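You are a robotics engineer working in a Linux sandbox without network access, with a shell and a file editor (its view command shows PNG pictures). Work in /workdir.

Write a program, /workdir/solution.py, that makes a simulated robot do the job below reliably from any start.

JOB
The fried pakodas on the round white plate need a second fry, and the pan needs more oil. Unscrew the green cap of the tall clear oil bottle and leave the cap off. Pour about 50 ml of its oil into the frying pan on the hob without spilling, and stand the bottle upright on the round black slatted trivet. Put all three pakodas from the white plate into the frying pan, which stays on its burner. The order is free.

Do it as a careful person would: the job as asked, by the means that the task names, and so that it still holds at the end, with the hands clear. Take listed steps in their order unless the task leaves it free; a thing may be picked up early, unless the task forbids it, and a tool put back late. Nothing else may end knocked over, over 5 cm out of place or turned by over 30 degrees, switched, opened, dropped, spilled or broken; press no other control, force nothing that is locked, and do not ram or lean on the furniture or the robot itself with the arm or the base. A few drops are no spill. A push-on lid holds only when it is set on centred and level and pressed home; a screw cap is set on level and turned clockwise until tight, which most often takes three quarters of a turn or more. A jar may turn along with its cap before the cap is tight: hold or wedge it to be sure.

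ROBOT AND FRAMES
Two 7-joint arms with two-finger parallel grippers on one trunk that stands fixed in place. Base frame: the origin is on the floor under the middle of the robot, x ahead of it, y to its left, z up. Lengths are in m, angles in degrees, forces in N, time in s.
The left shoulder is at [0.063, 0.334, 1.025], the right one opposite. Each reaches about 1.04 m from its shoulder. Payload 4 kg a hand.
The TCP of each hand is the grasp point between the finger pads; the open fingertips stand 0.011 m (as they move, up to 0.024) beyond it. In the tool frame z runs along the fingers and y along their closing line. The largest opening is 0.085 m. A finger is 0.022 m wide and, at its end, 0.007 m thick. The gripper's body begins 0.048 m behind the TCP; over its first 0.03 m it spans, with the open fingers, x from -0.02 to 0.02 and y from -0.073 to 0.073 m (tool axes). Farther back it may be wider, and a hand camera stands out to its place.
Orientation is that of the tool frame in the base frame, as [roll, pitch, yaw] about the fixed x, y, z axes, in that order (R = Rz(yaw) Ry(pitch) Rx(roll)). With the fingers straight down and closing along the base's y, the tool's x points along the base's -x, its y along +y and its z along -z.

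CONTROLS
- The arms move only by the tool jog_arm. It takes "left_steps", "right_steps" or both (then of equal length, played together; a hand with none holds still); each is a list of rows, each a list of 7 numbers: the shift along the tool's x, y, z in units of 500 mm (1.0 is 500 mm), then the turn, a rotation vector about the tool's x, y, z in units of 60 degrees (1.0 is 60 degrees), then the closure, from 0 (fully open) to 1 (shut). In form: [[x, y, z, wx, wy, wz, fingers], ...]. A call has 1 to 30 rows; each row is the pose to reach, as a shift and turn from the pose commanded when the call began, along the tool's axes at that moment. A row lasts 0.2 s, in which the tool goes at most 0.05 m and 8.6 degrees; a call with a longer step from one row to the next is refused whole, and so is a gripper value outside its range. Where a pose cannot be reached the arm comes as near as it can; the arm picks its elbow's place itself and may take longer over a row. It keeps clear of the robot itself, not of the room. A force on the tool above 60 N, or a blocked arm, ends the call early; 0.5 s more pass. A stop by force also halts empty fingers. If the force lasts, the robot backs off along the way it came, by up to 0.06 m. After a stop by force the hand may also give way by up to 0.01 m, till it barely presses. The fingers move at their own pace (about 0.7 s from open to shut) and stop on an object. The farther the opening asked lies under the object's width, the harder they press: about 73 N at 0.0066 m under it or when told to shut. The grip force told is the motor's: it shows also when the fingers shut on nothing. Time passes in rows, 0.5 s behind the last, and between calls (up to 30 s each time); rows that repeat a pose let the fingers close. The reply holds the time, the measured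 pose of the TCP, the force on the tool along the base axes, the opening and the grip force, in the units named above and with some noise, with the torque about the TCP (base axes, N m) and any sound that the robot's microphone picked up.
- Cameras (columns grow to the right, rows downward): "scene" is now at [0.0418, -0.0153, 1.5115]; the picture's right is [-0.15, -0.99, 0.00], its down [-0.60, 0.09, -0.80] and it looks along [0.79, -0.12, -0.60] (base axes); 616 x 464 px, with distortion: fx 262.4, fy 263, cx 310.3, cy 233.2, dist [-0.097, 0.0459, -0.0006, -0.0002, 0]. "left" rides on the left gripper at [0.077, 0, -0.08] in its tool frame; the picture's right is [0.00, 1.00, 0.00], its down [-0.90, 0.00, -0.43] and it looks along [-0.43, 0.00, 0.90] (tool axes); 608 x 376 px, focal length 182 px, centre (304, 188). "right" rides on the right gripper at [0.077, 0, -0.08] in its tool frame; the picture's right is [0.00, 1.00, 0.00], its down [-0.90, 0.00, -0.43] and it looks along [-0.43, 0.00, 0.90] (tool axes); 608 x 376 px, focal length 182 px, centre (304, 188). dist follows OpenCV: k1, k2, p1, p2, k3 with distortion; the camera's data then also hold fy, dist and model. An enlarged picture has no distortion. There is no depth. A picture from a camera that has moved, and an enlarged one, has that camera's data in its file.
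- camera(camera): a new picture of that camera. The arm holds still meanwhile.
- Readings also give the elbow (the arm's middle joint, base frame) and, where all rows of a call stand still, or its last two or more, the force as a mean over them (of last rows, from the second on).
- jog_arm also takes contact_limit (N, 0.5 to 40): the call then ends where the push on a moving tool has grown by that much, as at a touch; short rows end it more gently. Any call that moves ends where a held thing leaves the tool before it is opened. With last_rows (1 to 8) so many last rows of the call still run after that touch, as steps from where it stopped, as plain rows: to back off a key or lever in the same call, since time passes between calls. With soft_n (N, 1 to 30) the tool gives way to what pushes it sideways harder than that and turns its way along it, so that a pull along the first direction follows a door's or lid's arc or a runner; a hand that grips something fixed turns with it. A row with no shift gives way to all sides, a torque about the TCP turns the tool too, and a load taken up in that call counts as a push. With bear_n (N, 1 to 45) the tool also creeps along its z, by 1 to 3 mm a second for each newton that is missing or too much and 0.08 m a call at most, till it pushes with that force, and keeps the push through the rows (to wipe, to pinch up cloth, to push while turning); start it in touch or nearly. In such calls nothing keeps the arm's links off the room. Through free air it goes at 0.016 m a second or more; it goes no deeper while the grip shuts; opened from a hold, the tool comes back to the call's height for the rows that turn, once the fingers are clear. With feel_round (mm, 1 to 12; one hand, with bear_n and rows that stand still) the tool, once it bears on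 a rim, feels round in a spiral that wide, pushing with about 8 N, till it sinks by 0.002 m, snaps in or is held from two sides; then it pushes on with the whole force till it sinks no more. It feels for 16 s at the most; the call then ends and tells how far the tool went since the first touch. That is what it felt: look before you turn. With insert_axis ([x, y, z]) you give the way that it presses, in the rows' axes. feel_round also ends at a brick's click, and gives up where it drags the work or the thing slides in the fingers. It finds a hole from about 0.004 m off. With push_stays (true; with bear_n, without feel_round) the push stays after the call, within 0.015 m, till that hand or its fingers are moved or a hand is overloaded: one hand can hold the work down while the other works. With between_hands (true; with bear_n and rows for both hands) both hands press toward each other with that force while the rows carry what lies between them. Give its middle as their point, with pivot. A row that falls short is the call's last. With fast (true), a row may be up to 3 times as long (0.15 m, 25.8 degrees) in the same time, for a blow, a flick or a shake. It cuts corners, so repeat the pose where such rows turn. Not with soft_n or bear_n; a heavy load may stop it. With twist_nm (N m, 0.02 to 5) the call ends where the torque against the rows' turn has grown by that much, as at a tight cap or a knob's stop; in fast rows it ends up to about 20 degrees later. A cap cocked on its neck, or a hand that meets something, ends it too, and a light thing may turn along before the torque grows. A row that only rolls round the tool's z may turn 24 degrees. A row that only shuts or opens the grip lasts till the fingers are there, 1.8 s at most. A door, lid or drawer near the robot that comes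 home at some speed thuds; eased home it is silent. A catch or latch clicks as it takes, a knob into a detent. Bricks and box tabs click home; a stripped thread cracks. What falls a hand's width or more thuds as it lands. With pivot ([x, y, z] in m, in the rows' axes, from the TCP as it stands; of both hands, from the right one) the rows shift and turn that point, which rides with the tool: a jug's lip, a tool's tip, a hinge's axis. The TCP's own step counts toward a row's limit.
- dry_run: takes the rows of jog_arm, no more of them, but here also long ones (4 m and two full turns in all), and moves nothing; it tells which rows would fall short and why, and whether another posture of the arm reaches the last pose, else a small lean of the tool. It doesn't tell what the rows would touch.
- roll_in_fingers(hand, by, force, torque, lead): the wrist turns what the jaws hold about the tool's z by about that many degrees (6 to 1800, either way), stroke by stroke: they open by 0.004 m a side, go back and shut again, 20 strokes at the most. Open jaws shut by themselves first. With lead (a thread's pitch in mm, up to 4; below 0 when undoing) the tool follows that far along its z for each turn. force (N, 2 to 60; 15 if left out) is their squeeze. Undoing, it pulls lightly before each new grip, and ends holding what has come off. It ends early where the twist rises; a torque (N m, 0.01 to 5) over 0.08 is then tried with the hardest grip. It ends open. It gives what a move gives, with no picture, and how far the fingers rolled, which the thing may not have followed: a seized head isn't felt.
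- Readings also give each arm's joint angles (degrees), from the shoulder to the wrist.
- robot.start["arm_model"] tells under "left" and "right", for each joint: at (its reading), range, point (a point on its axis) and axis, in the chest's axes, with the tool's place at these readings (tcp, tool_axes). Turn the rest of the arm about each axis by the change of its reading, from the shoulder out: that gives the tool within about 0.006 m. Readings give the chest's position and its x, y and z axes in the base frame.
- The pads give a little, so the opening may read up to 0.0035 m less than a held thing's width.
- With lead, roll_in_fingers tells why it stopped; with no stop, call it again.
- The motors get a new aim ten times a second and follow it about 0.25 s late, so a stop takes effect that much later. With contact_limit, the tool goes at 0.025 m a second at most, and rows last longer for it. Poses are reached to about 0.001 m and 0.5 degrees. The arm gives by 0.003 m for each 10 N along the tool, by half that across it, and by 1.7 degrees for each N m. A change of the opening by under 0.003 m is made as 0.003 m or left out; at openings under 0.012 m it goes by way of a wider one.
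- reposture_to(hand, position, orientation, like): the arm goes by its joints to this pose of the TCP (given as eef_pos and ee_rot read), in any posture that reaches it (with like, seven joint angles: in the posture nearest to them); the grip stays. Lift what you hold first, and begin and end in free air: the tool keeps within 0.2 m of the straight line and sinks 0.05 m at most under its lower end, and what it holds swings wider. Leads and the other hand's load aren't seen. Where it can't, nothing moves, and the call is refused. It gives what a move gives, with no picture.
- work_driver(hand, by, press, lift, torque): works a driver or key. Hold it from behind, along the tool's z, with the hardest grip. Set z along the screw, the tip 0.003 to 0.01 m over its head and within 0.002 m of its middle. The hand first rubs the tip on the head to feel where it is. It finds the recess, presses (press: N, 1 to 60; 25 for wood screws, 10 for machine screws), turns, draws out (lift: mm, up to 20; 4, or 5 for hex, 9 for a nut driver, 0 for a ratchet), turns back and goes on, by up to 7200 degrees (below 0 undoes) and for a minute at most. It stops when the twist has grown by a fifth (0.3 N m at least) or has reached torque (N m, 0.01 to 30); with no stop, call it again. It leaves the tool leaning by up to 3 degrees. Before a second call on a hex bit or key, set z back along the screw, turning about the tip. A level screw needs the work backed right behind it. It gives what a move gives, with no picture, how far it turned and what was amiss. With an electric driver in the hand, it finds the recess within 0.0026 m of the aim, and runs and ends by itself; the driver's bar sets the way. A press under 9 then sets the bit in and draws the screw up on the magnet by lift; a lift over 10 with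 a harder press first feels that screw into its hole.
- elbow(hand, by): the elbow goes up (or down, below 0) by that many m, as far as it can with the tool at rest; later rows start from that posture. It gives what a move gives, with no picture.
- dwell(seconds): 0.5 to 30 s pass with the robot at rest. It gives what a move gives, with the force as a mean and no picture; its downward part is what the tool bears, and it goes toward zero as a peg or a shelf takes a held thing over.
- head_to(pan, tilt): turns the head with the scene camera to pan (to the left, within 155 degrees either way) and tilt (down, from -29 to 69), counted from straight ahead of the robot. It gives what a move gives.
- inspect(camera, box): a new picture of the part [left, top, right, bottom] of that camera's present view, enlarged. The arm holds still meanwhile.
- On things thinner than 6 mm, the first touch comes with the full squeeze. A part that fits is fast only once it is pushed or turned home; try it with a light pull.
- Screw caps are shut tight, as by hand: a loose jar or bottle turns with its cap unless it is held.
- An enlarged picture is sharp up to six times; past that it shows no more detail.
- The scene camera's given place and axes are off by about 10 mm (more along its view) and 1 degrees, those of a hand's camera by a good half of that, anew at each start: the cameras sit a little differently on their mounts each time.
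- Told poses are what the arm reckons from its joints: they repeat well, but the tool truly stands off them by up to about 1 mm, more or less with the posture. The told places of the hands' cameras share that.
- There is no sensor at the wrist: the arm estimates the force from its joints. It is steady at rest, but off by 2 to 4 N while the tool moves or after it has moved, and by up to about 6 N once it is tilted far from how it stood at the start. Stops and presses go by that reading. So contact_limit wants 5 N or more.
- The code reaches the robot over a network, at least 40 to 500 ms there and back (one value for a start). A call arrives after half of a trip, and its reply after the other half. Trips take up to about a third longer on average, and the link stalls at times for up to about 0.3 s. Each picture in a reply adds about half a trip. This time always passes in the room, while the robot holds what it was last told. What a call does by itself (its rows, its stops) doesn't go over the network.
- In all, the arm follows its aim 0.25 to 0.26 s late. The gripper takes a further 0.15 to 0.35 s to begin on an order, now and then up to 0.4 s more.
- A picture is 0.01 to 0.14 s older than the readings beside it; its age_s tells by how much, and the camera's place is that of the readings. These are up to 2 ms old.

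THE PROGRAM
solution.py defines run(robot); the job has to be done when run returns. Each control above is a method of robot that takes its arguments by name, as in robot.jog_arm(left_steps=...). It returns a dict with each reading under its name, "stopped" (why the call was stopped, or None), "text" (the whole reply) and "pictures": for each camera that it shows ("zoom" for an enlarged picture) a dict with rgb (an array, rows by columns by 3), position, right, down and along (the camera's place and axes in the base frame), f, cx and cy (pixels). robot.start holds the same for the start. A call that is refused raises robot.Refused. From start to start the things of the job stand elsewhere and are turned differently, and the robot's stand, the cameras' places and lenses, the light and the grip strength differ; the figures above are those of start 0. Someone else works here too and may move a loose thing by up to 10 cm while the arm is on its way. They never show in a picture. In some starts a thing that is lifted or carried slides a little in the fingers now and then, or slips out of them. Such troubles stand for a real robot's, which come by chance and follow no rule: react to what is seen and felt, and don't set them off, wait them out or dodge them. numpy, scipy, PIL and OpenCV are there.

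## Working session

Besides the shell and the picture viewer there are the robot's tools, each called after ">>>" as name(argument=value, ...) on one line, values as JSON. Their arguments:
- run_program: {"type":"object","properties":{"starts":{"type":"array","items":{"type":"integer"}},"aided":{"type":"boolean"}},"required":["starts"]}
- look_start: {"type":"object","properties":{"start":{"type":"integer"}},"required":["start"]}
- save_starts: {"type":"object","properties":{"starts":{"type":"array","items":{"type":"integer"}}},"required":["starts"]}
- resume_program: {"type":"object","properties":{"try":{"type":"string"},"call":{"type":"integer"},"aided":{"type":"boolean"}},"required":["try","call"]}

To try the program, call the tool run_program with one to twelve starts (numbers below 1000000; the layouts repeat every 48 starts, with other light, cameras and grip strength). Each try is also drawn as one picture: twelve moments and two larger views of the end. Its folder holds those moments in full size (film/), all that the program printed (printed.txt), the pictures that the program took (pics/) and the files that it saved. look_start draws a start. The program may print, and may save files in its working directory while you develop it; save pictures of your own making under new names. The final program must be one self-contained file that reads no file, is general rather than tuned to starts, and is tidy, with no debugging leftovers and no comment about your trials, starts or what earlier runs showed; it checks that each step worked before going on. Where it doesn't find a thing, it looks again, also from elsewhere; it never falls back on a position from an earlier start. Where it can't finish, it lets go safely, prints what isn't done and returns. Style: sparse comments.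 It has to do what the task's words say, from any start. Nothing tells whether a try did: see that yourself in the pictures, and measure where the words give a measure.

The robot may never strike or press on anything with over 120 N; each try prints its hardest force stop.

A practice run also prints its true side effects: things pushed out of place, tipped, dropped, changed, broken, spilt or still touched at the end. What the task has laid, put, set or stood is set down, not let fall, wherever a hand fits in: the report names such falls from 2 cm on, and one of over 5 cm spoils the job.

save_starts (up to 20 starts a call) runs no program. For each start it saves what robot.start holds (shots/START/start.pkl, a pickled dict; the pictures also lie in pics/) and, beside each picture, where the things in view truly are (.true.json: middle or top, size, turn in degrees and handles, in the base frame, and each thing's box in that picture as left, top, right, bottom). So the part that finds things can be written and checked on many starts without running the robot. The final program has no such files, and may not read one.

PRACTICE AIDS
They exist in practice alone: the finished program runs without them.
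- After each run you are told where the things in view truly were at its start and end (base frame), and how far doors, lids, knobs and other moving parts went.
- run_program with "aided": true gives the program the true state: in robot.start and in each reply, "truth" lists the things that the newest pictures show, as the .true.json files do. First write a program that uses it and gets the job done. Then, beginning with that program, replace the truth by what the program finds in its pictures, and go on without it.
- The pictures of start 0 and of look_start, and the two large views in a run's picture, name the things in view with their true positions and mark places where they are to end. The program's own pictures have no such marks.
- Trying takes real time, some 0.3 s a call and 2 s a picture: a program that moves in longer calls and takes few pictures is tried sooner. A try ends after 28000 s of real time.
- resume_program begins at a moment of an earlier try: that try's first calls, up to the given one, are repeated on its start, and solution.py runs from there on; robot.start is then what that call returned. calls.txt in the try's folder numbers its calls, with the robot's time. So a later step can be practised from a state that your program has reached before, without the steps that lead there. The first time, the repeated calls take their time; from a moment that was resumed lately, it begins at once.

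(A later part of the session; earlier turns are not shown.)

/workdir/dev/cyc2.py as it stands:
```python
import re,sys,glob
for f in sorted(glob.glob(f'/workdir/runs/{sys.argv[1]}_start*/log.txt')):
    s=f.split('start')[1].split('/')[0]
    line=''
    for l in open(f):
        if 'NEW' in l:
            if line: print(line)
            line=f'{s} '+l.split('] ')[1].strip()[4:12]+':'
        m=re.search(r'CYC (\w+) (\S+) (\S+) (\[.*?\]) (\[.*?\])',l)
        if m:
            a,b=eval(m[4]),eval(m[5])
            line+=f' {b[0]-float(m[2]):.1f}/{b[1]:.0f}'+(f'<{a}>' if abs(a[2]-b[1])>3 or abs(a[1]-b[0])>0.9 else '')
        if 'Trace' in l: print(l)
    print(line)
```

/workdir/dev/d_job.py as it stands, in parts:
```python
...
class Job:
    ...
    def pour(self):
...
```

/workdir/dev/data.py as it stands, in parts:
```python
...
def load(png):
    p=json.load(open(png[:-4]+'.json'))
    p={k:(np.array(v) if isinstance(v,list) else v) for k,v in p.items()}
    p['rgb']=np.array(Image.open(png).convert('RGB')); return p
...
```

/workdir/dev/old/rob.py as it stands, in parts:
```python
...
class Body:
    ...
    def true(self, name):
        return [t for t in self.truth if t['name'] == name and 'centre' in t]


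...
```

>>> run_program(starts=[15,63,21,103,69,5,3,102,111,55,100,33], aided=true)

```text
start 15: the program ran to its end; ended at 244 s after 131 calls; force stops 0; side effects: pakoda broken; pakoda broken; pakoda broken; picture: runs/028_start15/film.png
truly, at the start (base frame, m): sunflower oil bottle middle [0.435, -0.448, 1.006], turned -157.0 degrees; frying pan middle [0.754, -0.126, 0.948], turned -114.0 degrees; trivet top [0.438, -0.259, 0.888], turned -110.0 degrees; pakoda middle [0.435, 0.27, 0.889], turned -90.0 degrees; pakoda middle [0.435, 0.19, 0.888], turned -90.0 degrees; pakoda middle [0.5, 0.23, 0.889], turned -90.0 degrees; lid middle [0.435, -0.448, 1.137], turned -156.0 degrees; trivet middle [0.438, -0.259, 0.879], turned -110.0 degrees; side plate middle [0.46, 0.23, 0.88], turned -90.0 degrees
truly, at the end (base frame, m): sunflower oil bottle middle [0.435, -0.448, 1.006], turned -157.0 degrees; frying pan middle [0.754, -0.126, 0.948], turned -114.0 degrees; trivet top [0.438, -0.259, 0.888], turned -110.0 degrees; pakoda middle [0.439, 0.273, 0.889], turned -92.0 degrees; pakoda middle [0.436, 0.2, 0.888], turned -79.0 degrees; pakoda middle [0.501, 0.238, 0.889], turned -85.0 degrees; side plate middle [0.46, 0.23, 0.88], turned -90.0 degrees; lid middle [0.435, -0.448, 1.137], turned -156.0 degrees; batter bowl middle [0.73, 0.405, 0.911], turned -90.0 degrees; trivet middle [0.438, -0.259, 0.879], turned -110.0 degrees; tablespoon middle [0.71, 0.55, 0.88], turned -8.0 degrees; top drawer middle [0.552, 0.63, 0.752], slid to 0.0 (shut 0.0, open 0.475)
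truly, parts that move: top drawer slides from 0 (shut) to 475 (open) mm: 0 at the start, 0 to 0 on the way, 0 at the end; left hob cupboard door turns from 0 (shut) to 108 (open) degrees: 0 at the start, 0 to 0 on the way, 0 at the end

start 63: the program ran to its end; ended at 185 s after 108 calls; force stops 0; side effects: pakoda broken; pakoda broken; pakoda broken; picture: runs/028_start63/film.png
truly, at the start (base frame, m): sunflower oil bottle middle [0.435, -0.448, 1.006], turned -157.0 degrees; frying pan middle [0.754, -0.126, 0.948], turned -114.0 degrees; trivet top [0.438, -0.259, 0.888], turned -110.0 degrees; pakoda middle [0.435, 0.27, 0.889], turned -90.0 degrees; pakoda middle [0.435, 0.19, 0.888], turned -90.0 degrees; pakoda middle [0.5, 0.23, 0.889], turned -90.0 degrees; lid middle [0.435, -0.448, 1.137], turned -156.0 degrees; trivet middle [0.438, -0.259, 0.879], turned -110.0 degrees; side plate middle [0.46, 0.23, 0.88], turned -90.0 degrees
truly, at the end (base frame, m): sunflower oil bottle middle [0.435, -0.448, 1.006], turned -157.0 degrees; frying pan middle [0.754, -0.126, 0.948], turned -114.0 degrees; trivet top [0.438, -0.259, 0.888], turned -110.0 degrees; pakoda middle [0.439, 0.272, 0.889], turned -92.0 degrees; pakoda middle [0.437, 0.201, 0.888], turned -79.0 degrees; pakoda middle [0.499, 0.23, 0.889], turned -83.0 degrees; side plate middle [0.458, 0.229, 0.88], turned -91.0 degrees; lid middle [0.435, -0.448, 1.137], turned -156.0 degrees; batter bowl middle [0.73, 0.405, 0.911], turned -90.0 degrees; trivet middle [0.438, -0.259, 0.879], turned -110.0 degrees; tablespoon middle [0.71, 0.55, 0.88], turned -8.0 degrees; top drawer middle [0.552, 0.63, 0.752], slid to 0.0 (shut 0.0, open 0.475)
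truly, parts that move: top drawer slides from 0 (shut) to 475 (open) mm: 0 at the start, 0 to 0 on the way, 0 at the end; left hob cupboard door turns from 0 (shut) to 108 (open) degrees: 0 at the start, 0 to 0 on the way, 0 at the end

start 21: the program ran to its end; ended at 217 s after 134 calls; force stops 0; side effects: pakoda broken; pakoda broken; pakoda broken; picture: runs/028_start21/film.png
truly, at the start (base frame, m): sunflower oil bottle middle [0.346, -0.367, 1.006], turned 167.0 degrees; frying pan middle [0.754, -0.176, 0.948], turned -114.0 degrees; trivet top [0.452, -0.158, 0.888], turned -174.0 degrees; pakoda middle [0.435, 0.22, 0.889], turned -90.0 degrees; pakoda middle [0.435, 0.14, 0.888], turned -90.0 degrees; pakoda middle [0.5, 0.18, 0.889], turned -90.0 degrees; lid middle [0.346, -0.367, 1.137], turned 167.0 degrees; trivet middle [0.452, -0.158, 0.879], turned -174.0 degrees; side plate middle [0.46, 0.18, 0.88], turned -90.0 degrees
truly, at the end (base frame, m): sunflower oil bottle middle [0.346, -0.367, 1.006], turned 167.0 degrees; frying pan middle [0.754, -0.176, 0.948], turned -114.0 degrees; trivet top [0.452, -0.158, 0.888], turned -174.0 degrees; pakoda middle [0.438, 0.225, 0.888], turned -93.0 degrees; pakoda middle [0.436, 0.152, 0.888], turned -77.0 degrees; pakoda middle [0.496, 0.184, 0.889], turned -88.0 degrees; side plate middle [0.456, 0.179, 0.88], turned -90.0 degrees; lid middle [0.346, -0.367, 1.137], turned 167.0 degrees; batter bowl middle [0.73, 0.355, 0.911], turned -90.0 degrees; trivet middle [0.452, -0.158, 0.879], turned -174.0 degrees; tablespoon middle [0.71, 0.5, 0.88], turned -8.0 degrees; top drawer middle [0.552, 0.58, 0.752], slid to 0.0 (shut 0.0, open 0.475)
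truly, parts that move: top drawer slides from 0 (shut) to 475 (open) mm: 0 at the start, 0 to 0 on the way, 0 at the end; left hob cupboard door turns from 0 (shut) to 108 (open) degrees: 0 at the start, 0 to 0 on the way, 0 at the end

start 103: the program ran to its end; ended at 260 s after 158 calls; force stops 0; side effects: pakoda broken; pakoda broken; pakoda broken; picture: runs/028_start103/film.png
truly, at the start (base frame, m): sunflower oil bottle middle [0.509, -0.381, 1.006], turned 179.0 degrees; frying pan middle [0.754, -0.126, 0.948], turned -114.0 degrees; trivet top [0.483, -0.07, 0.888], turned 155.0 degrees; pakoda middle [0.435, 0.27, 0.889], turned -90.0 degrees; pakoda middle [0.435, 0.19, 0.888], turned -90.0 degrees; pakoda middle [0.5, 0.23, 0.889], turned -90.0 degrees; lid middle [0.509, -0.381, 1.137], turned 179.0 degrees; side plate middle [0.46, 0.23, 0.88], turned -90.0 degrees; trivet middle [0.483, -0.07, 0.879], turned 155.0 degrees
truly, at the end (base frame, m): sunflower oil bottle middle [0.509, -0.381, 1.006], turned 179.0 degrees; frying pan middle [0.754, -0.126, 0.948], turned -114.0 degrees; trivet top [0.483, -0.07, 0.888], turned 155.0 degrees; pakoda middle [0.438, 0.281, 0.889], turned -94.0 degrees; pakoda middle [0.434, 0.206, 0.888], turned -79.0 degrees; pakoda middle [0.5, 0.236, 0.889], turned -87.0 degrees; side plate middle [0.459, 0.23, 0.88], turned -89.0 degrees; lid middle [0.509, -0.381, 1.137], turned 179.0 degrees; batter bowl middle [0.73, 0.405, 0.911], turned -90.0 degrees; trivet middle [0.483, -0.07, 0.879], turned 155.0 degrees; tablespoon middle [0.71, 0.55, 0.88], turned -8.0 degrees; top drawer middle [0.552, 0.63, 0.752], slid to 0.0 (shut 0.0, open 0.475)
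truly, parts that move: top drawer slides from 0 (shut) to 475 (open) mm: 0 at the start, 0 to 0 on the way, 0 at the end; left hob cupboard door turns from 0 (shut) to 108 (open) degrees: 0 at the start, 0 to 0 on the way, 0 at the end

start 69: the program ran to its end; ended at 216 s after 142 calls; force stops 0; side effects: pakoda broken; pakoda broken; picture: runs/028_start69/film.png
truly, at the start (base frame, m): sunflower oil bottle middle [0.346, -0.367, 1.006], turned 167.0 degrees; frying pan middle [0.754, -0.176, 0.948], turned -114.0 degrees; trivet top [0.452, -0.158, 0.888], turned -174.0 degrees; pakoda middle [0.435, 0.22, 0.889], turned -90.0 degrees; pakoda middle [0.435, 0.14, 0.888], turned -90.0 degrees; pakoda middle [0.5, 0.18, 0.889], turned -90.0 degrees; lid middle [0.346, -0.367, 1.137], turned 167.0 degrees; side plate middle [0.46, 0.18, 0.88], turned -90.0 degrees; trivet middle [0.452, -0.158, 0.879], turned -174.0 degrees
truly, at the end (base frame, m): sunflower oil bottle middle [0.346, -0.367, 1.006], turned 167.0 degrees; frying pan middle [0.754, -0.176, 0.948], turned -114.0 degrees; trivet top [0.452, -0.158, 0.888], turned -174.0 degrees; pakoda middle [0.434, 0.219, 0.889], turned -91.0 degrees; pakoda middle [0.441, 0.173, 0.888], turned -99.0 degrees; pakoda middle [0.499, 0.189, 0.889], turned -87.0 degrees; side plate middle [0.459, 0.179, 0.88], turned -91.0 degrees; lid middle [0.346, -0.367, 1.137], turned 167.0 degrees; trivet middle [0.452, -0.158, 0.879], turned -174.0 degrees; batter bowl middle [0.73, 0.355, 0.911], turned -90.0 degrees; large burner crown middle [0.776, -0.087, 0.895], turned -90.0 degrees
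truly, parts that move: top drawer slides from 0 (shut) to 475 (open) mm: 0 at the start, 0 to 0 on the way, 0 at the end; left hob cupboard door turns from 0 (shut) to 108 (open) degrees: 0 at the start, 0 to 0 on the way, 0 at the end

start 5: the program ran to its end; ended at 270 s after 187 calls; force stops 0; side effects: pakoda broken; pakoda broken; pakoda broken; picture: runs/028_start5/film.png
truly, at the start (base frame, m): sunflower oil bottle middle [0.549, -0.44, 1.006], turned 31.0 degrees; frying pan middle [0.804, -0.176, 0.948], turned -114.0 degrees; trivet top [0.514, -0.198, 0.888], turned 71.0 degrees; pakoda middle [0.485, 0.22, 0.889], turned -90.0 degrees; pakoda middle [0.485, 0.14, 0.888], turned -90.0 degrees; pakoda middle [0.55, 0.18, 0.889], turned -90.0 degrees; lid middle [0.549, -0.44, 1.137], turned 31.0 degrees; side plate middle [0.51, 0.18, 0.88], turned -90.0 degrees
truly, at the end (base frame, m): sunflower oil bottle middle [0.549, -0.44, 1.006], turned 31.0 degrees; frying pan middle [0.804, -0.176, 0.948], turned -114.0 degrees; trivet top [0.514, -0.198, 0.888], turned 71.0 degrees; pakoda middle [0.492, 0.221, 0.889], turned -95.0 degrees; pakoda middle [0.489, 0.147, 0.888], turned -79.0 degrees; pakoda middle [0.55, 0.19, 0.889], turned -87.0 degrees; side plate middle [0.51, 0.18, 0.88], turned -90.0 degrees; batter bowl middle [0.78, 0.355, 0.911], turned -90.0 degrees; lid middle [0.549, -0.44, 1.137], turned 31.0 degrees; tablespoon middle [0.76, 0.5, 0.88], turned -8.0 degrees; trivet middle [0.514, -0.198, 0.879], turned 71.0 degrees; top drawer middle [0.602, 0.58, 0.752], slid to 0.0 (shut 0.0, open 0.475)
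truly, parts that move: top drawer slides from 0 (shut) to 475 (open) mm: 0 at the start, 0 to 0 on the way, 0 at the end; left hob cupboard door turns from 0 (shut) to 108 (open) degrees: 0 at the start, 0 to 0 on the way, 0 at the end

start 3: the program ran to its end; ended at 296 s after 191 calls; force stops 0; side effects: pakoda broken; pakoda broken; pakoda broken; picture: runs/028_start3/film.png
truly, at the start (base frame, m): sunflower oil bottle middle [0.415, -0.327, 1.006], turned -111.0 degrees; frying pan middle [0.804, -0.126, 0.948], turned -114.0 degrees; trivet top [0.547, -0.062, 0.888], turned -119.0 degrees; pakoda middle [0.485, 0.27, 0.889], turned -90.0 degrees; pakoda middle [0.485, 0.19, 0.888], turned -90.0 degrees; pakoda middle [0.55, 0.23, 0.889], turned -90.0 degrees; lid middle [0.415, -0.327, 1.137], turned -111.0 degrees; side plate middle [0.51, 0.23, 0.88], turned -90.0 degrees; trivet middle [0.547, -0.062, 0.879], turned -119.0 degrees
truly, at the end (base frame, m): sunflower oil bottle middle [0.415, -0.327, 1.006], turned -111.0 degrees; frying pan middle [0.804, -0.126, 0.948], turned -114.0 degrees; trivet top [0.547, -0.062, 0.888], turned -119.0 degrees; pakoda middle [0.505, 0.272, 0.889], turned -91.0 degrees; pakoda middle [0.506, 0.2, 0.888], turned -89.0 degrees; pakoda middle [0.554, 0.242, 0.889], turned -80.0 degrees; side plate middle [0.521, 0.232, 0.88], turned -89.0 degrees; lid middle [0.415, -0.327, 1.137], turned -111.0 degrees; batter bowl middle [0.78, 0.405, 0.911], turned -90.0 degrees; trivet middle [0.547, -0.062, 0.879], turned -119.0 degrees; tablespoon middle [0.76, 0.55, 0.88], turned -8.0 degrees; top drawer middle [0.602, 0.63, 0.752], slid to 0.0 (shut 0.0, open 0.475)
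truly, parts that move: top drawer slides from 0 (shut) to 475 (open) mm: 0 at the start, 0 to 0 on the way, 0 at the end; left hob cupboard door turns from 0 (shut) to 108 (open) degrees: 0 at the start, 0 to 0 on the way, 0 at the end

start 102: the program ran to its end; ended at 261 s after 173 calls; force stops 0; side effects: pakoda broken; pakoda broken; picture: runs/028_start102/film.png
truly, at the start (base frame, m): sunflower oil bottle middle [0.647, -0.511, 1.006], turned -68.0 degrees; frying pan middle [0.854, -0.176, 0.948], turned -114.0 degrees; trivet top [0.595, -0.267, 0.888], turned -177.0 degrees; pakoda middle [0.535, 0.22, 0.889], turned -90.0 degrees; pakoda middle [0.535, 0.14, 0.888], turned -90.0 degrees; pakoda middle [0.6, 0.18, 0.889], turned -90.0 degrees; lid middle [0.647, -0.511, 1.137], turned -68.0 degrees; side plate middle [0.56, 0.18, 0.88], turned -90.0 degrees
truly, at the end (base frame, m): sunflower oil bottle middle [0.647, -0.511, 1.006], turned -68.0 degrees; frying pan middle [0.854, -0.176, 0.948], turned -114.0 degrees; trivet top [0.595, -0.267, 0.888], turned -177.0 degrees; pakoda middle [0.531, 0.209, 0.889], turned -100.0 degrees; pakoda middle [0.566, 0.189, 0.888], turned 140.0 degrees; pakoda middle [0.572, 0.234, 0.889], turned -142.0 degrees; side plate middle [0.56, 0.18, 0.88], turned -90.0 degrees; batter bowl middle [0.83, 0.355, 0.911], turned -90.0 degrees; large burner crown middle [0.876, -0.087, 0.895], turned -90.0 degrees; trivet middle [0.595, -0.267, 0.879], turned -177.0 degrees; lid middle [0.647, -0.511, 1.137], turned -68.0 degrees
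truly, parts that move: top drawer slides from 0 (shut) to 475 (open) mm: 0 at the start, 0 to 0 on the way, 0 at the end; left hob cupboard door turns from 0 (shut) to 108 (open) degrees: 0 at the start, 0 to 0 on the way, 0 at the end

start 111: the program ran to its end; ended at 290 s after 193 calls; force stops 0; side effects: pakoda broken; pakoda broken; picture: runs/028_start111/film.png
truly, at the start (base frame, m): sunflower oil bottle middle [0.435, -0.448, 1.006], turned -157.0 degrees; frying pan middle [0.754, -0.126, 0.948], turned -114.0 degrees; trivet top [0.438, -0.259, 0.888], turned -110.0 degrees; pakoda middle [0.435, 0.27, 0.889], turned -90.0 degrees; pakoda middle [0.435, 0.19, 0.888], turned -90.0 degrees; pakoda middle [0.5, 0.23, 0.889], turned -90.0 degrees; lid middle [0.435, -0.448, 1.137], turned -157.0 degrees; trivet middle [0.438, -0.259, 0.879], turned -110.0 degrees; side plate middle [0.46, 0.23, 0.88], turned -90.0 degrees
truly, at the end (base frame, m): sunflower oil bottle middle [0.435, -0.448, 1.006], turned -157.0 degrees; frying pan middle [0.754, -0.126, 0.948], turned -114.0 degrees; trivet top [0.438, -0.259, 0.888], turned -110.0 degrees; pakoda middle [0.435, 0.27, 0.889], turned -91.0 degrees; pakoda middle [0.464, 0.228, 0.888], turned -75.0 degrees; pakoda middle [0.498, 0.236, 0.889], turned -93.0 degrees; side plate middle [0.459, 0.229, 0.88], turned -91.0 degrees; lid middle [0.435, -0.448, 1.137], turned -157.0 degrees; batter bowl middle [0.73, 0.405, 0.911], turned -90.0 degrees; trivet middle [0.438, -0.259, 0.879], turned -110.0 degrees; large burner crown middle [0.776, -0.037, 0.895], turned -90.0 degrees
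truly, parts that move: top drawer slides from 0 (shut) to 475 (open) mm: 0 at the start, 0 to 0 on the way, 0 at the end; left hob cupboard door turns from 0 (shut) to 108 (open) degrees: 0 at the start, 0 to 0 on the way, 0 at the end

start 55: the program ran to its end; ended at 269 s after 176 calls; force stops 0; side effects: pakoda broken; pakoda broken; picture: runs/028_start55/film.png
truly, at the start (base frame, m): sunflower oil bottle middle [0.509, -0.381, 1.006], turned 179.0 degrees; frying pan middle [0.754, -0.126, 0.948], turned -114.0 degrees; trivet top [0.483, -0.07, 0.888], turned 155.0 degrees; pakoda middle [0.435, 0.27, 0.889], turned -90.0 degrees; pakoda middle [0.435, 0.19, 0.888], turned -90.0 degrees; pakoda middle [0.5, 0.23, 0.889], turned -90.0 degrees; lid middle [0.509, -0.381, 1.137], turned 179.0 degrees; side plate middle [0.46, 0.23, 0.88], turned -90.0 degrees; trivet middle [0.483, -0.07, 0.879], turned 155.0 degrees
truly, at the end (base frame, m): sunflower oil bottle middle [0.509, -0.381, 1.006], turned 179.0 degrees; frying pan middle [0.754, -0.126, 0.948], turned -114.0 degrees; trivet top [0.483, -0.07, 0.888], turned 155.0 degrees; pakoda middle [0.439, 0.274, 0.889], turned -94.0 degrees; pakoda middle [0.416, 0.246, 0.888], turned -66.0 degrees; pakoda middle [0.498, 0.237, 0.889], turned -88.0 degrees; side plate middle [0.458, 0.229, 0.88], turned -91.0 degrees; lid middle [0.509, -0.381, 1.137], turned 179.0 degrees; trivet middle [0.483, -0.07, 0.879], turned 155.0 degrees; batter bowl middle [0.73, 0.405, 0.911], turned -90.0 degrees; large burner crown middle [0.776, -0.037, 0.895], turned -90.0 degrees
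truly, parts that move: top drawer slides from 0 (shut) to 475 (open) mm: 0 at the start, 0 to 0 on the way, 0 at the end; left hob cupboard door turns from 0 (shut) to 108 (open) degrees: 0 at the start, 0 to 0 on the way, 0 at the end

start 100: the program ran to its end; ended at 239 s after 140 calls; force stops 0; side effects: pakoda broken; pakoda broken; picture: runs/028_start100/film.png
truly, at the start (base frame, m): sunflower oil bottle middle [0.491, -0.426, 1.006], turned -175.0 degrees; frying pan middle [0.854, -0.126, 0.948], turned -114.0 degrees; trivet top [0.536, -0.006, 0.888], turned 69.0 degrees; pakoda middle [0.535, 0.27, 0.889], turned -90.0 degrees; pakoda middle [0.535, 0.19, 0.888], turned -90.0 degrees; pakoda middle [0.6, 0.23, 0.889], turned -90.0 degrees; lid middle [0.491, -0.426, 1.137], turned -175.0 degrees; trivet middle [0.536, -0.006, 0.879], turned 69.0 degrees; side plate middle [0.56, 0.23, 0.88], turned -90.0 degrees
truly, at the end (base frame, m): sunflower oil bottle middle [0.491, -0.426, 1.006], turned -175.0 degrees; frying pan middle [0.854, -0.126, 0.948], turned -114.0 degrees; trivet top [0.536, -0.006, 0.888], turned 69.0 degrees; pakoda middle [0.535, 0.27, 0.889], turned -90.0 degrees; pakoda middle [0.573, 0.204, 0.888], turned -79.0 degrees; pakoda middle [0.597, 0.241, 0.889], turned -76.0 degrees; side plate middle [0.56, 0.23, 0.88], turned -90.0 degrees; trivet middle [0.536, -0.006, 0.879], turned 69.0 degrees; lid middle [0.491, -0.426, 1.137], turned -175.0 degrees; batter bowl middle [0.83, 0.405, 0.911], turned -90.0 degrees; large burner crown middle [0.876, -0.037, 0.895], turned -90.0 degrees
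truly, parts that move: top drawer slides from 0 (shut) to 475 (open) mm: 0 at the start, 0 to 0 on the way, 0 at the end; left hob cupboard door turns from 0 (shut) to 108 (open) degrees: 0 at the start, 0 to 0 on the way, 0 at the end

start 33: the program ran to its end; ended at 281 s after 169 calls; force stops 0; side effects: pakoda broken; pakoda broken; pakoda broken; picture: runs/028_start33/film.png
truly, at the start (base frame, m): sunflower oil bottle middle [0.355, -0.407, 1.006], turned 57.0 degrees; frying pan middle [0.754, -0.076, 0.948], turned -114.0 degrees; trivet top [0.476, -0.221, 0.888], turned 21.0 degrees; pakoda middle [0.435, 0.32, 0.889], turned -90.0 degrees; pakoda middle [0.435, 0.24, 0.888], turned -90.0 degrees; pakoda middle [0.5, 0.28, 0.889], turned -90.0 degrees; lid middle [0.355, -0.407, 1.137], turned 57.0 degrees; trivet middle [0.476, -0.221, 0.879], turned 21.0 degrees; side plate middle [0.46, 0.28, 0.88], turned -90.0 degrees
truly, at the end (base frame, m): sunflower oil bottle middle [0.355, -0.407, 1.006], turned 57.0 degrees; frying pan middle [0.754, -0.076, 0.948], turned -114.0 degrees; trivet top [0.476, -0.221, 0.888], turned 21.0 degrees; pakoda middle [0.431, 0.272, 0.889], turned -133.0 degrees; pakoda middle [0.44, 0.232, 0.888], turned -105.0 degrees; pakoda middle [0.497, 0.288, 0.889], turned -87.0 degrees; side plate middle [0.458, 0.28, 0.88], turned -90.0 degrees; lid middle [0.355, -0.407, 1.137], turned 57.0 degrees; batter bowl middle [0.73, 0.455, 0.911], turned -90.0 degrees; trivet middle [0.476, -0.221, 0.879], turned 21.0 degrees; tablespoon middle [0.71, 0.6, 0.88], turned -8.0 degrees; top drawer middle [0.552, 0.68, 0.752], slid to 0.0 (shut 0.0, open 0.475)
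truly, parts that move: top drawer slides from 0 (shut) to 475 (open) mm: 0 at the start, 0 to 0 on the way, 0 at the end; left hob cupboard door turns from 0 (shut) to 108 (open) degrees: 0 at the start, 0 to 0 on the way, 0 at the end
```

```bash
cd /workdir/dev; grep -h SHUT ../runs/028_*/log.txt | sed 's/.*SHUT//' | paste <(ls -d ../runs/028_* | sed 's/.*start//') -; sed -i 's/\[4:12\]/[4:9]/' cyc2.py; python3 cyc2.py 028 | cut -c1-300
```

```text
100	 [1.5, 0.0, 63.0] 0.0 62.8
102	 [1.4, 0.0, 57.8] 0.0 57.9
103	 [1.6, 0.0, 54.4] 0.0 53.3
111	 [1.6, 0.0, 45.3] 0.0 46.4
15	 [1.6, 0.0, 51.9] 0.0 52.1
21	 [1.6, 0.0, 59.2] 0.0 58.8
3	 [1.4, 0.0, 66.0] 0.0 64.9
33	 [2.3, 0.0, 56.1] 0.0 56.2
5	 [1.6, 0.0, 52.5] 0.0 53.0
55	 [1.6, 0.0, 52.5] 0.0 52.3
63	 [1.6, 0.0, 52.5] 0.0 53.2
69	 [1.8, 0.0, 63.2] 0.0 63.2
100 30.2 : 3.1/22 4.1/21 4.3/23 3.8/26 3.8/22 3.7/27 4.1/28 4.5/28 4.5/28 4.2/30 4.6/30 4.2/32 4.1/34
100 33.9 : 3.5/21 3.9/21 3.9/23 3.4/26 3.8/26 4.2/25 4.1/27 4.1/28 4.5/28 3.8/30 4.6/29 4.2/33 4.6/30
102 30.3 : 3.8/21 4.2/20 4.6/21 4.2/24 4.6/22 4.6/24 4.7/26 5.1/26 5.1/26 4.9/28 5.3/28 0.1/0
102 28.0 : 2.3/10 2.7/9 3.1/12 3.5/13 3.5/14 3.9/19 4.3/21 4.7/21 5.1/27 4.9/27 5.3/28 5.7/28 5.4/30
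102 34.0 : 3.8/21 4.2/21 4.2/21 4.2/23 4.6/22 4.6/25 4.7/26 4.7/26 5.1/27 4.9/28 0.1/0
103 28.9 : 3.0/17 3.4/22 2.9/17 3.3/25 3.7/22 3.9/30 3.4/20
103 31.4 : 3.0/19<[1.8, 24.4, 24.5]> 2.5/17 2.9/16 3.1/16 3.0/24 3.4/21 3.8/25 3.3/21
103 30.7 : 2.6/15 3.0/18 2.9/20 3.1/16 3.0/22 3.0/20 3.4/24 3.1/21
111 29.1 : 4.2/20 4.6/19 4.6/22 4.6/22 5.0/24 5.0/23 5.4/24 5.4/25 5.0/27 5.4/26 5.4/28 5.4/29 5.3/25
111 31.7 : 4.6/19 4.2/21 4.2/23 4.6/23 5.0/23 4.6/24 5.0/24 5.0/24 5.4/25 5.4/24 0.2/0
111 30.0 : 3.0/10 3.0/11 3.4/17 3.8/18 4.2/19 4.6/19 4.6/23 5.0/25 5.4/25 5.0/25 0.2/0
15 30.5 : 3.0/19<[2.0, 24.8, 23.8]> 3.4/20 3.4/21 3.0/16 3.4/16 3.4/21 3.4/26 3.4/22 3.8/26 3.0/19<[2.1, 21.2, 15.2]>
15 33.4 : 2.2/12 2.2/14 2.6/15 3.0/21 2.6/17
15 31.2 : 2.2/17<[1.6, 24.0, 26.0]> 3.0/16 3.0/16 3.0/21 3.4/20 3.4/28 3.4/21 3.0/23
21 29.4 : 3.7/24 3.1/25 3.5/23 2.5/18
21 32.0 : 2.7/14 2.7/16 3.1/23 3.5/22 2.9/26 3.0/20 3.4/20 3.4/29 3.5/26 3.9/26 4.0/32 4.4/37 4.1/37
21 30.3 : 2.7/14<[1.3, 24.1, 24.8]> 3.1/15 2.5/14 2.9/16 2.9/22 3.3/26 2.7/15<[1.2, 21.8, 31.7]>
3 29.4 : 4.6/24 4.6/26 5.0/24 4.6/27 4.6/29 5.0/29 5.0/30 5.4/30 5.4/32 5.8/32 5.8/35 5.4/32 5.8/36
3 33.2 : 3.8/19 3.8/19 3.4/21 3.4/21 3.8/22 4.2/23 4.2/23 4.2/23 4.6/24 4.2/26 4.2/28 4.6/25 4.6/29
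3 31.8 : 3.8/23 4.2/22 4.2/22 4.2/23 4.6/24 4.2/26 4.2/28 4.6/24 4.6/29 5.0/29 5.0/31 5.4/31 5.4/31
33 31.7 : 3.9/25 4.3/23 4.1/26 4.2/26 4.1/28 4.5/28 4.1/30 4.5/29 4.9/29 4.5/32 4.6/33 4.5/34 4.6/34
33 35.6 : 3.3/19 3.4/20 3.3/20 3.4/20 3.8/21 3.7/22 3.3/25 3.7/22 3.8/26 3.7/27 3.8/27 3.9/28
33 33.2 : 3.9/21 3.7/22 3.8/23 3.4/24 3.8/21 3.7/27 3.8/27 3.7/28 4.1/28 4.2/28 0.3/0
5 30.1 : 3.4/22 3.4/20 3.0/16 3.8/24 3.8/25 3.8/20 3.8/25 4.2/25 4.2/28 4.1/29 4.3/29 4.2/30 4.1/27<[1.8, 21.1, 31.5]>
5 32.2 : 4.2/24 3.4/27 3.8/24 3.8/28 3.8/30 4.2/30 4.2/32 4.6/30 4.6/34 4.6/34 4.3/35 4.9/35 5.1/36
5 31.8 : 3.4/22 3.0/16 3.4/18 3.4/21 3.4/21 3.4/25 4.2/25 4.2/28 4.2/29 4.6/30 4.3/27 4.2/30 4.6/31
55 27.8 : 5.1/21 4.9/23 5.0/24 5.4/24 5.3/25 5.7/25 5.5/27 5.9/26 5.8/29 5.9/30 5.7/31 6.1/31 6.2/32
55 31.0 : 4.5/20 4.1/21 4.2/23 4.3/23 4.7/24 4.6/24 5.0/25 5.4/25 5.5/25 5.0/25 0.1/0
55 28.7 : 3.1/11 3.0/12 3.4/12 3.8/17 4.2/18 4.6/19 4.7/24 5.1/25 5.5/25 0.3/0
63 28.4 : 3.0/23 0.6/0<[1.5, 21.2, 52.9]>
63 31.0 : 2.6/20 3.0/20 3.0/16 3.0/20 3.0/18 3.0/24 3.0/23 3.0/18
63 30.2 : 3.0/23 2.6/15 3.0/17 2.6/18 3.0/20 3.0/18
69 29.8 : 4.2/23 4.2/23 3.8/24 4.2/22 3.4/26 4.6/25 4.2/27 4.6/28 4.6/28 4.2/31 4.6/30 4.6/29 5.0/32
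69 33.1 : 3.4/24 3.8/24 3.8/26 3.8/28 4.2/24 4.2/29 4.6/28 4.6/30 5.0/31 4.2/33 4.2/30 0.2/0
69 29.4 : 1.4/9
```

```bash
cd /workdir/runs; python3 - <<'E'
import re,glob,numpy as np
for b in ('028','027','026'):
  for d in sorted(glob.glob(f'{b}_start*')):
    calls=[l.split() for l in open(d+'/calls.txt') if l[0].isdigit()]
    t=[0]+[float(c[1]) for c in calls]; nm=[c[3] for c in calls]
    dur=np.diff(t)
    dw=[i for i,n in enumerate(nm) if n=='dwell' and i>3 and i+1<len(nm)]
    D=np.array([dur[i] for i in dw]); C=np.array([dur[i-1] for i in dw]); O=np.array([dur[i+1] for i in dw])
    tm=lambda a:np.mean(np.sort(a)[:int(len(a)*0.7)])
    print(d,'dwell %.2f close %.2f open %.2f | close-dwell %.2f open-dwell %.2f'%(tm(D),tm(C),tm(O),tm(C)-tm(D),tm(O)-tm(D)),'long closes %.2f long opens %.2f'%(np.mean(C>tm(C)+0.45),np.mean(O>tm(O)+0.45)))
E
```

```text
028_start100 dwell 1.20 close 1.91 open 1.36 | close-dwell 0.71 open-dwell 0.16 long closes 0.04 long opens 0.00
028_start102 dwell 1.16 close 1.39 open 1.29 | close-dwell 0.23 open-dwell 0.13 long closes 0.17 long opens 0.00
028_start103 dwell 1.10 close 1.78 open 1.20 | close-dwell 0.68 open-dwell 0.10 long closes 0.09 long opens 0.04
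028_start111 dwell 1.04 close 1.36 open 1.17 | close-dwell 0.32 open-dwell 0.13 long closes 0.29 long opens 0.00
028_start15 dwell 1.33 close 2.02 open 1.47 | close-dwell 0.69 open-dwell 0.14 long closes 0.00 long opens 0.00
028_start21 dwell 1.10 close 1.69 open 1.25 | close-dwell 0.59 open-dwell 0.15 long closes 0.04 long opens 0.00
028_start3 dwell 1.20 close 1.45 open 1.30 | close-dwell 0.25 open-dwell 0.10 long closes 0.23 long opens 0.05
028_start33 dwell 1.18 close 1.90 open 1.29 | close-dwell 0.72 open-dwell 0.11 long closes 0.00 long opens 0.00
028_start5 dwell 1.03 close 1.68 open 1.14 | close-dwell 0.65 open-dwell 0.11 long closes 0.05 long opens 0.05
028_start55 dwell 1.11 close 1.37 open 1.23 | close-dwell 0.26 open-dwell 0.12 long closes 0.18 long opens 0.00
028_start63 dwell 1.12 close 1.97 open 1.28 | close-dwell 0.85 open-dwell 0.16 long closes 0.00 long opens 0.00
028_start69 dwell 1.04 close 1.69 open 1.18 | close-dwell 0.65 open-dwell 0.13 long closes 0.08 long opens 0.00
027_start10 dwell 1.25 close 1.57 open 1.33 | close-dwell 0.32 open-dwell 0.08 long closes 0.18 long opens 0.00
027_start100 dwell 1.23 close 1.69 open 1.30 | close-dwell 0.46 open-dwell 0.07 long closes 0.08 long opens 0.03
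027_start101 dwell 1.21 close 1.59 open 1.31 | close-dwell 0.38 open-dwell 0.10 long closes 0.26 long opens 0.05
027_start102 dwell 1.17 close 1.31 open 1.28 | close-dwell 0.14 open-dwell 0.11 long closes 0.09 long opens 0.00
027_start103 dwell 1.10 close 1.68 open 1.19 | close-dwell 0.58 open-dwell 0.09 long closes 0.03 long opens 0.00
027_start15 dwell 1.32 close 1.50 open 1.43 | close-dwell 0.18 open-dwell 0.12 long closes 0.24 long opens 0.00
027_start21 dwell 1.12 close 1.48 open 1.24 | close-dwell 0.36 open-dwell 0.11 long closes 0.31 long opens 0.06
027_start3 dwell 1.20 close 1.35 open 1.27 | close-dwell 0.15 open-dwell 0.07 long closes 0.00 long opens 0.00
027_start63 dwell 1.12 close 1.39 open 1.27 | close-dwell 0.27 open-dwell 0.14 long closes 0.27 long opens 0.00
027_start69 dwell 1.06 close 1.38 open 1.12 | close-dwell 0.33 open-dwell 0.07 long closes 0.24 long opens 0.00
026_start15 dwell 1.36 close 1.71 open 1.46 | close-dwell 0.35 open-dwell 0.10 long closes 0.44 long opens 0.00
026_start18 dwell 1.04 close 1.41 open 1.14 | close-dwell 0.37 open-dwell 0.10 long closes 0.13 long opens 0.00
026_start21 dwell 1.11 close 1.24 open 1.24 | close-dwell 0.12 open-dwell 0.13 long closes 0.05 long opens 0.00
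026_start24 dwell 1.08 close 1.48 open 1.17 | close-dwell 0.41 open-dwell 0.10 long closes 0.12 long opens 0.00
026_start33 dwell 1.18 close 1.35 open 1.28 | close-dwell 0.17 open-dwell 0.10 long closes 0.07 long opens 0.00
026_start36 dwell 1.29 close 1.77 open 1.36 | close-dwell 0.48 open-dwell 0.06 long closes 0.00 long opens 0.02
026_start5 dwell 1.02 close 1.45 open 1.13 | close-dwell 0.44 open-dwell 0.11 long closes 0.11 long opens 0.02
026_start6 dwell 1.35 close 1.48 open 1.44 | close-dwell 0.13 open-dwell 0.09 long closes 0.14 long opens 0.00
```

```bash
cd /workdir/runs; f=$(grep -l 'ROLE cap' 022_*/log.txt); echo $f; grep CYC $f | sed -E 's/.*CYC (\w) ([0-9.]+) 43 \[([0-9.]+), ([0-9.]+), ([0-9.]+).*\] \[([0-9.]+), ([0-9.]+)\] 43.*/\2>\6\/\7(\3,\5)/' | sort | tr '\n' ' '; echo; grep -h "cap grip" 018_*/log.txt | cut -c1-60; grep -h "body" 018_*/log.txt | sed 's/.*body//' | tr '\n' ';'
```

```text
022_start43/log.txt
32.5>36.0/17.9(1.8,18.3) 32.6>36.0/16.7(1.3,16.6) 32.6>36.0/17.0(1.2,17.6) 32.6>36.0/17.0(1.9,16.9) 32.7>36.0/17.4(1.3,17.7) 32.7>36.0/17.9(1.9,17.9) 32.7>36.0/18.0(1.3,18.6) 32.7>36.0/18.1(1.7,17.9) 32.8>36.0/16.7(1.8,16.9) 32.8>36.0/17.3(1.9,17.1) 32.8>36.0/17.5(1.2,17.8) 32.8>36.0/17.6(1.9,17.4) 32.8>36.0/17.7(1.3,17.4) 32.8>36.0/17.7(2.0,17.5) 32.9>36.0/17.2(1.9,17.5) 32.9>36.0/17.3(1.3,17.2) 32.9>36.0/17.3(2.0,17.4) 32.9>36.0/17.5(1.2,18.1) 32.9>36.0/17.8(1.4,17.2) 32.9>36.0/18.1(1.8,17.6) 33.0>36.0/15.8(1.9,15.8) 33.0>36.0/17.5(1.9,17.3) 33.0>36.0/17.6(1.1,17.7) 33.1>36.0/11.9(1.8,11.8) 33.1>36.0/12.4(1.8,12.0) 33.1>36.0/18.0(1.3,17.8) 33.1>36.0/18.1(1.7,17.0) 33.3>36.0/11.5(1.1,11.8) 33.3>36.0/11.8(1.1,12.0) 33.3>36.0/9.8(1.9,10.5) 33.4>36.0/10.4(1.9,10.4) 33.4>36.0/11.2(1.8,11.4) 33.4>36.0/11.5(1.1,11.8) 33.4>36.0/11.5(1.8,11.0) 33.4>36.0/12.1(1.8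,12.1) 33.4>36.0/12.3(1.7,12.2) 33.4>36.0/9.9(1.9,9.8) 33.5>36.0/11.2(1.5,10.7) 33.5>36.0/11.9(1.9,12.3) 33.5>36.0/12.7(1.2,12.8) 33.6>36.0/10.2(1.1,10.1) 33.6>36.0/11.2(1.1,11.8) 33.6>36.0/11.7(2.3,11.3) 33.6>36.0/12.0(1.3,11.7) 33.6>36.0/13.0(1.8,13.0) 33.6>36.0/9.5(1.1,9.4) 33.7>36.0/12.2(1.2,13.2) 33.7>36.0/12.4(1.9,12.6) 33.8>36.0/10.0(1.9,10.0) 33.8>36.0/9.8(1.3,10.0) 33.9>36.0/10.7(1.8,10.4) 33.9>36.0/12.7(2.3,12.4) 33.9>36.0/7.4(1.3,7.8) 33.9>36.0/7.7(1.1,7.7) 34.0>36.0/12.7(2.4,12.2) 34.0>36.0/13.0(2.1,12.2) 34.0>36.0/7.7(1.7,7.7) 34.2>36.0/7.1(1.8,6.5) 34.3>36.0/7.0(1.2,7.3) 34.3>36.0/7.2(2.6,7.6) 34.3>36.0/7.3(2.1,6.9) 34.4>36.0/7.3(1.3,7.3) 34.4>36.0/7.7(1.3,7.1) 34.4>36.0/7.7(1.3,7.5) 34.5>36.0/7.4(1.3,6.0) 34.5>36.0/7.8(1.3,7.6) 34.5>36.0/8.0(1.2,8.1) 34.6>36.0/6.7(1.9,7.3) 34.7>36.0/4.8(1.2,5.3) 34.7>36.0/58.6(2.2,58.5) 34.7>36.0/6.6(1.3,6.6) 34.7>36.0/6.7(1.8,7.2) 34.7>36.0/7.0(2.1,6.6) 34.7>36.0/7.3(1.9,7.5) 34.7>36.0/7.7(1.7,7.3) 34.8>36.0/5.3(1.9,4.9) 34.8>36.0/7.0(1.9,7.0) 34.9>36.0/2.0(1.0,2.6) 34.9>36.0/2.1(1.7,2.7) 34.9>36.0/2.7(1.7,3.0) 35.0>36.0/3.3(1.2,2.6) 35.1>36.0/1.6(1.2,2.5) 35.1>36.0/1.9(1.9,2.5) 35.1>36.0/2.3(1.3,2.2) 35.1>36.0/2.3(1.7,2.2) 35.1>36.0/2.4(1.2,2.7) 35.1>36.0/2.5(1.9,1.8) 35.1>36.0/2.5(1.9,2.6) 35.2>36.0/1.4(1.3,1.1) 35.2>36.0/1.9(1.3,1.5) 35.2>36.0/2.0(1.9,2.2) 35.2>36.0/2.2(1.3,3.0) 
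[226 375.5]  cap grip 0.0364 60.0 -1.0
[261 469.7]  cap grip 0.0359 71.7 -1.0
[140 295.9]  cap grip 0.0364 63.2 -1.0
[195 316.2]  cap grip 0.0359 67.5 -1.0
[220 345.8]  cap grip 0.0359 67.1 -1.0
[214 367.9]  cap grip 0.0364 82.1 -1.0
[260 436.5]  cap grip 0.0364 67.8 -1.0
[216 392.8]  cap grip 0.0364 81.9 -1.0
[172 297.1]  cap grip 0.0365 77.0 -1.0
[251 486.7]  cap grip 0.0365 61.2 -0.9961946980917455
[275 523.6]  cap grip 0.0365 62.7 -1.0
[261 461.4]  cap grip 0.036 59.8 -1.0
[289 477.1]  cap grip 0.0364 63.6 -1.0
[312 505.6]  cap grip 0.0364 65.9 -1.0
[140 295.2]  cap grip 0.0359 62.0 -0.9659258262890683
[163 334.5]  cap grip 0.0359 63.9 -1.0
 0.076 0.078 8.6; 0.075 0.0775 12.0; 0.074 0.0772 15.4; 0.073 0.0767 20.4; 0.076 0.0777 10.6; 0.075 0.0773 13.4; 0.074 0.077 21.0; 0.073 0.0762 26.5; 0.076 0.0852 0.1; 0.075 0.0772 16.7; 0.074 0.0768 22.4; 0.073 0.076 30.4; 0.076 0.0781 11.1; 0.075 0.0775 13.5; 0.074 0.0768 19.7; 0.073 0.0768 24.5; 0.076 0.0775 10.4; 0.075 0.0768 18.6; 0.074 0.0765 27.3; 0.073 0.0762 28.8; 0.076 0.0777 10.5; 0.075 0.0777 13.2; 0.074 0.0766 19.3; 0.073 0.0763 24.6; 0.076 0.0775 10.4; 0.075 0.0772 14.6; 0.074 0.0768 20.2; 0.073 0.0765 24.1; 0.076 0.0775 9.7; 0.075 0.0772 13.4; 0.074 0.0767 18.4; 0.073 0.0759 27.1; 0.076 0.0781 9.1; 0.075 0.0771 16.8; 0.074 0.0771 18.5; 0.073 0.0764 27.5; 0.076 0.0777 9.8; 0.075 0.0777 12.6; 0.074 0.0771 17.2; 0.073 0.0768 23.0; 0.076 0.078 9.6; 0.075 0.0772 16.7; 0.074 0.0768 19.8; 0.073 0.076 28.8; 0.076 0.078 9.1; 0.075 0.0775 12.6; 0.074 0.0772 16.1; 0.073 0.0767 21.9;
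```

```bash
cd /workdir/runs; ls 028_start63/pics | tail -4; cat 028_start63/pics/$(ls 028_start63/pics | grep json | tail -1) | head -c 1500; echo; cat 028_start63/printed.txt | head; python3 - <<'E'
import pickle,glob
D=pickle.load(open('/workdir/runs/018_start5/pour.pkl','rb'))
print([ (d['tag'],d.get('when')) for d in D][:12]); print(D[0]['truth'])
import json
for f in glob.glob('/workdir/shots/5/pics/*left.true.json'): print([t for t in json.load(open(f)) if t['name']=='pakoda'][:1])
E
```

```text
104_left.json
104_left.png
107_left.json
107_left.png
{"position": [0.4353, 0.1928, 0.9847], "right": [-1.0, -0.0032, 0.0005], "down": [-0.0027, 0.9028, 0.4301], "along": [-0.0018, 0.4301, -0.9028], "f": 181.5, "cx": 304.0, "cy": 188.0, "age_s": 0.022}Traceback (most recent call last):
  File "<stdin>", line 2, in <module>
FileNotFoundError: [Errno 2] No such file or directory: '/workdir/runs/018_start5/pour.pkl'
```

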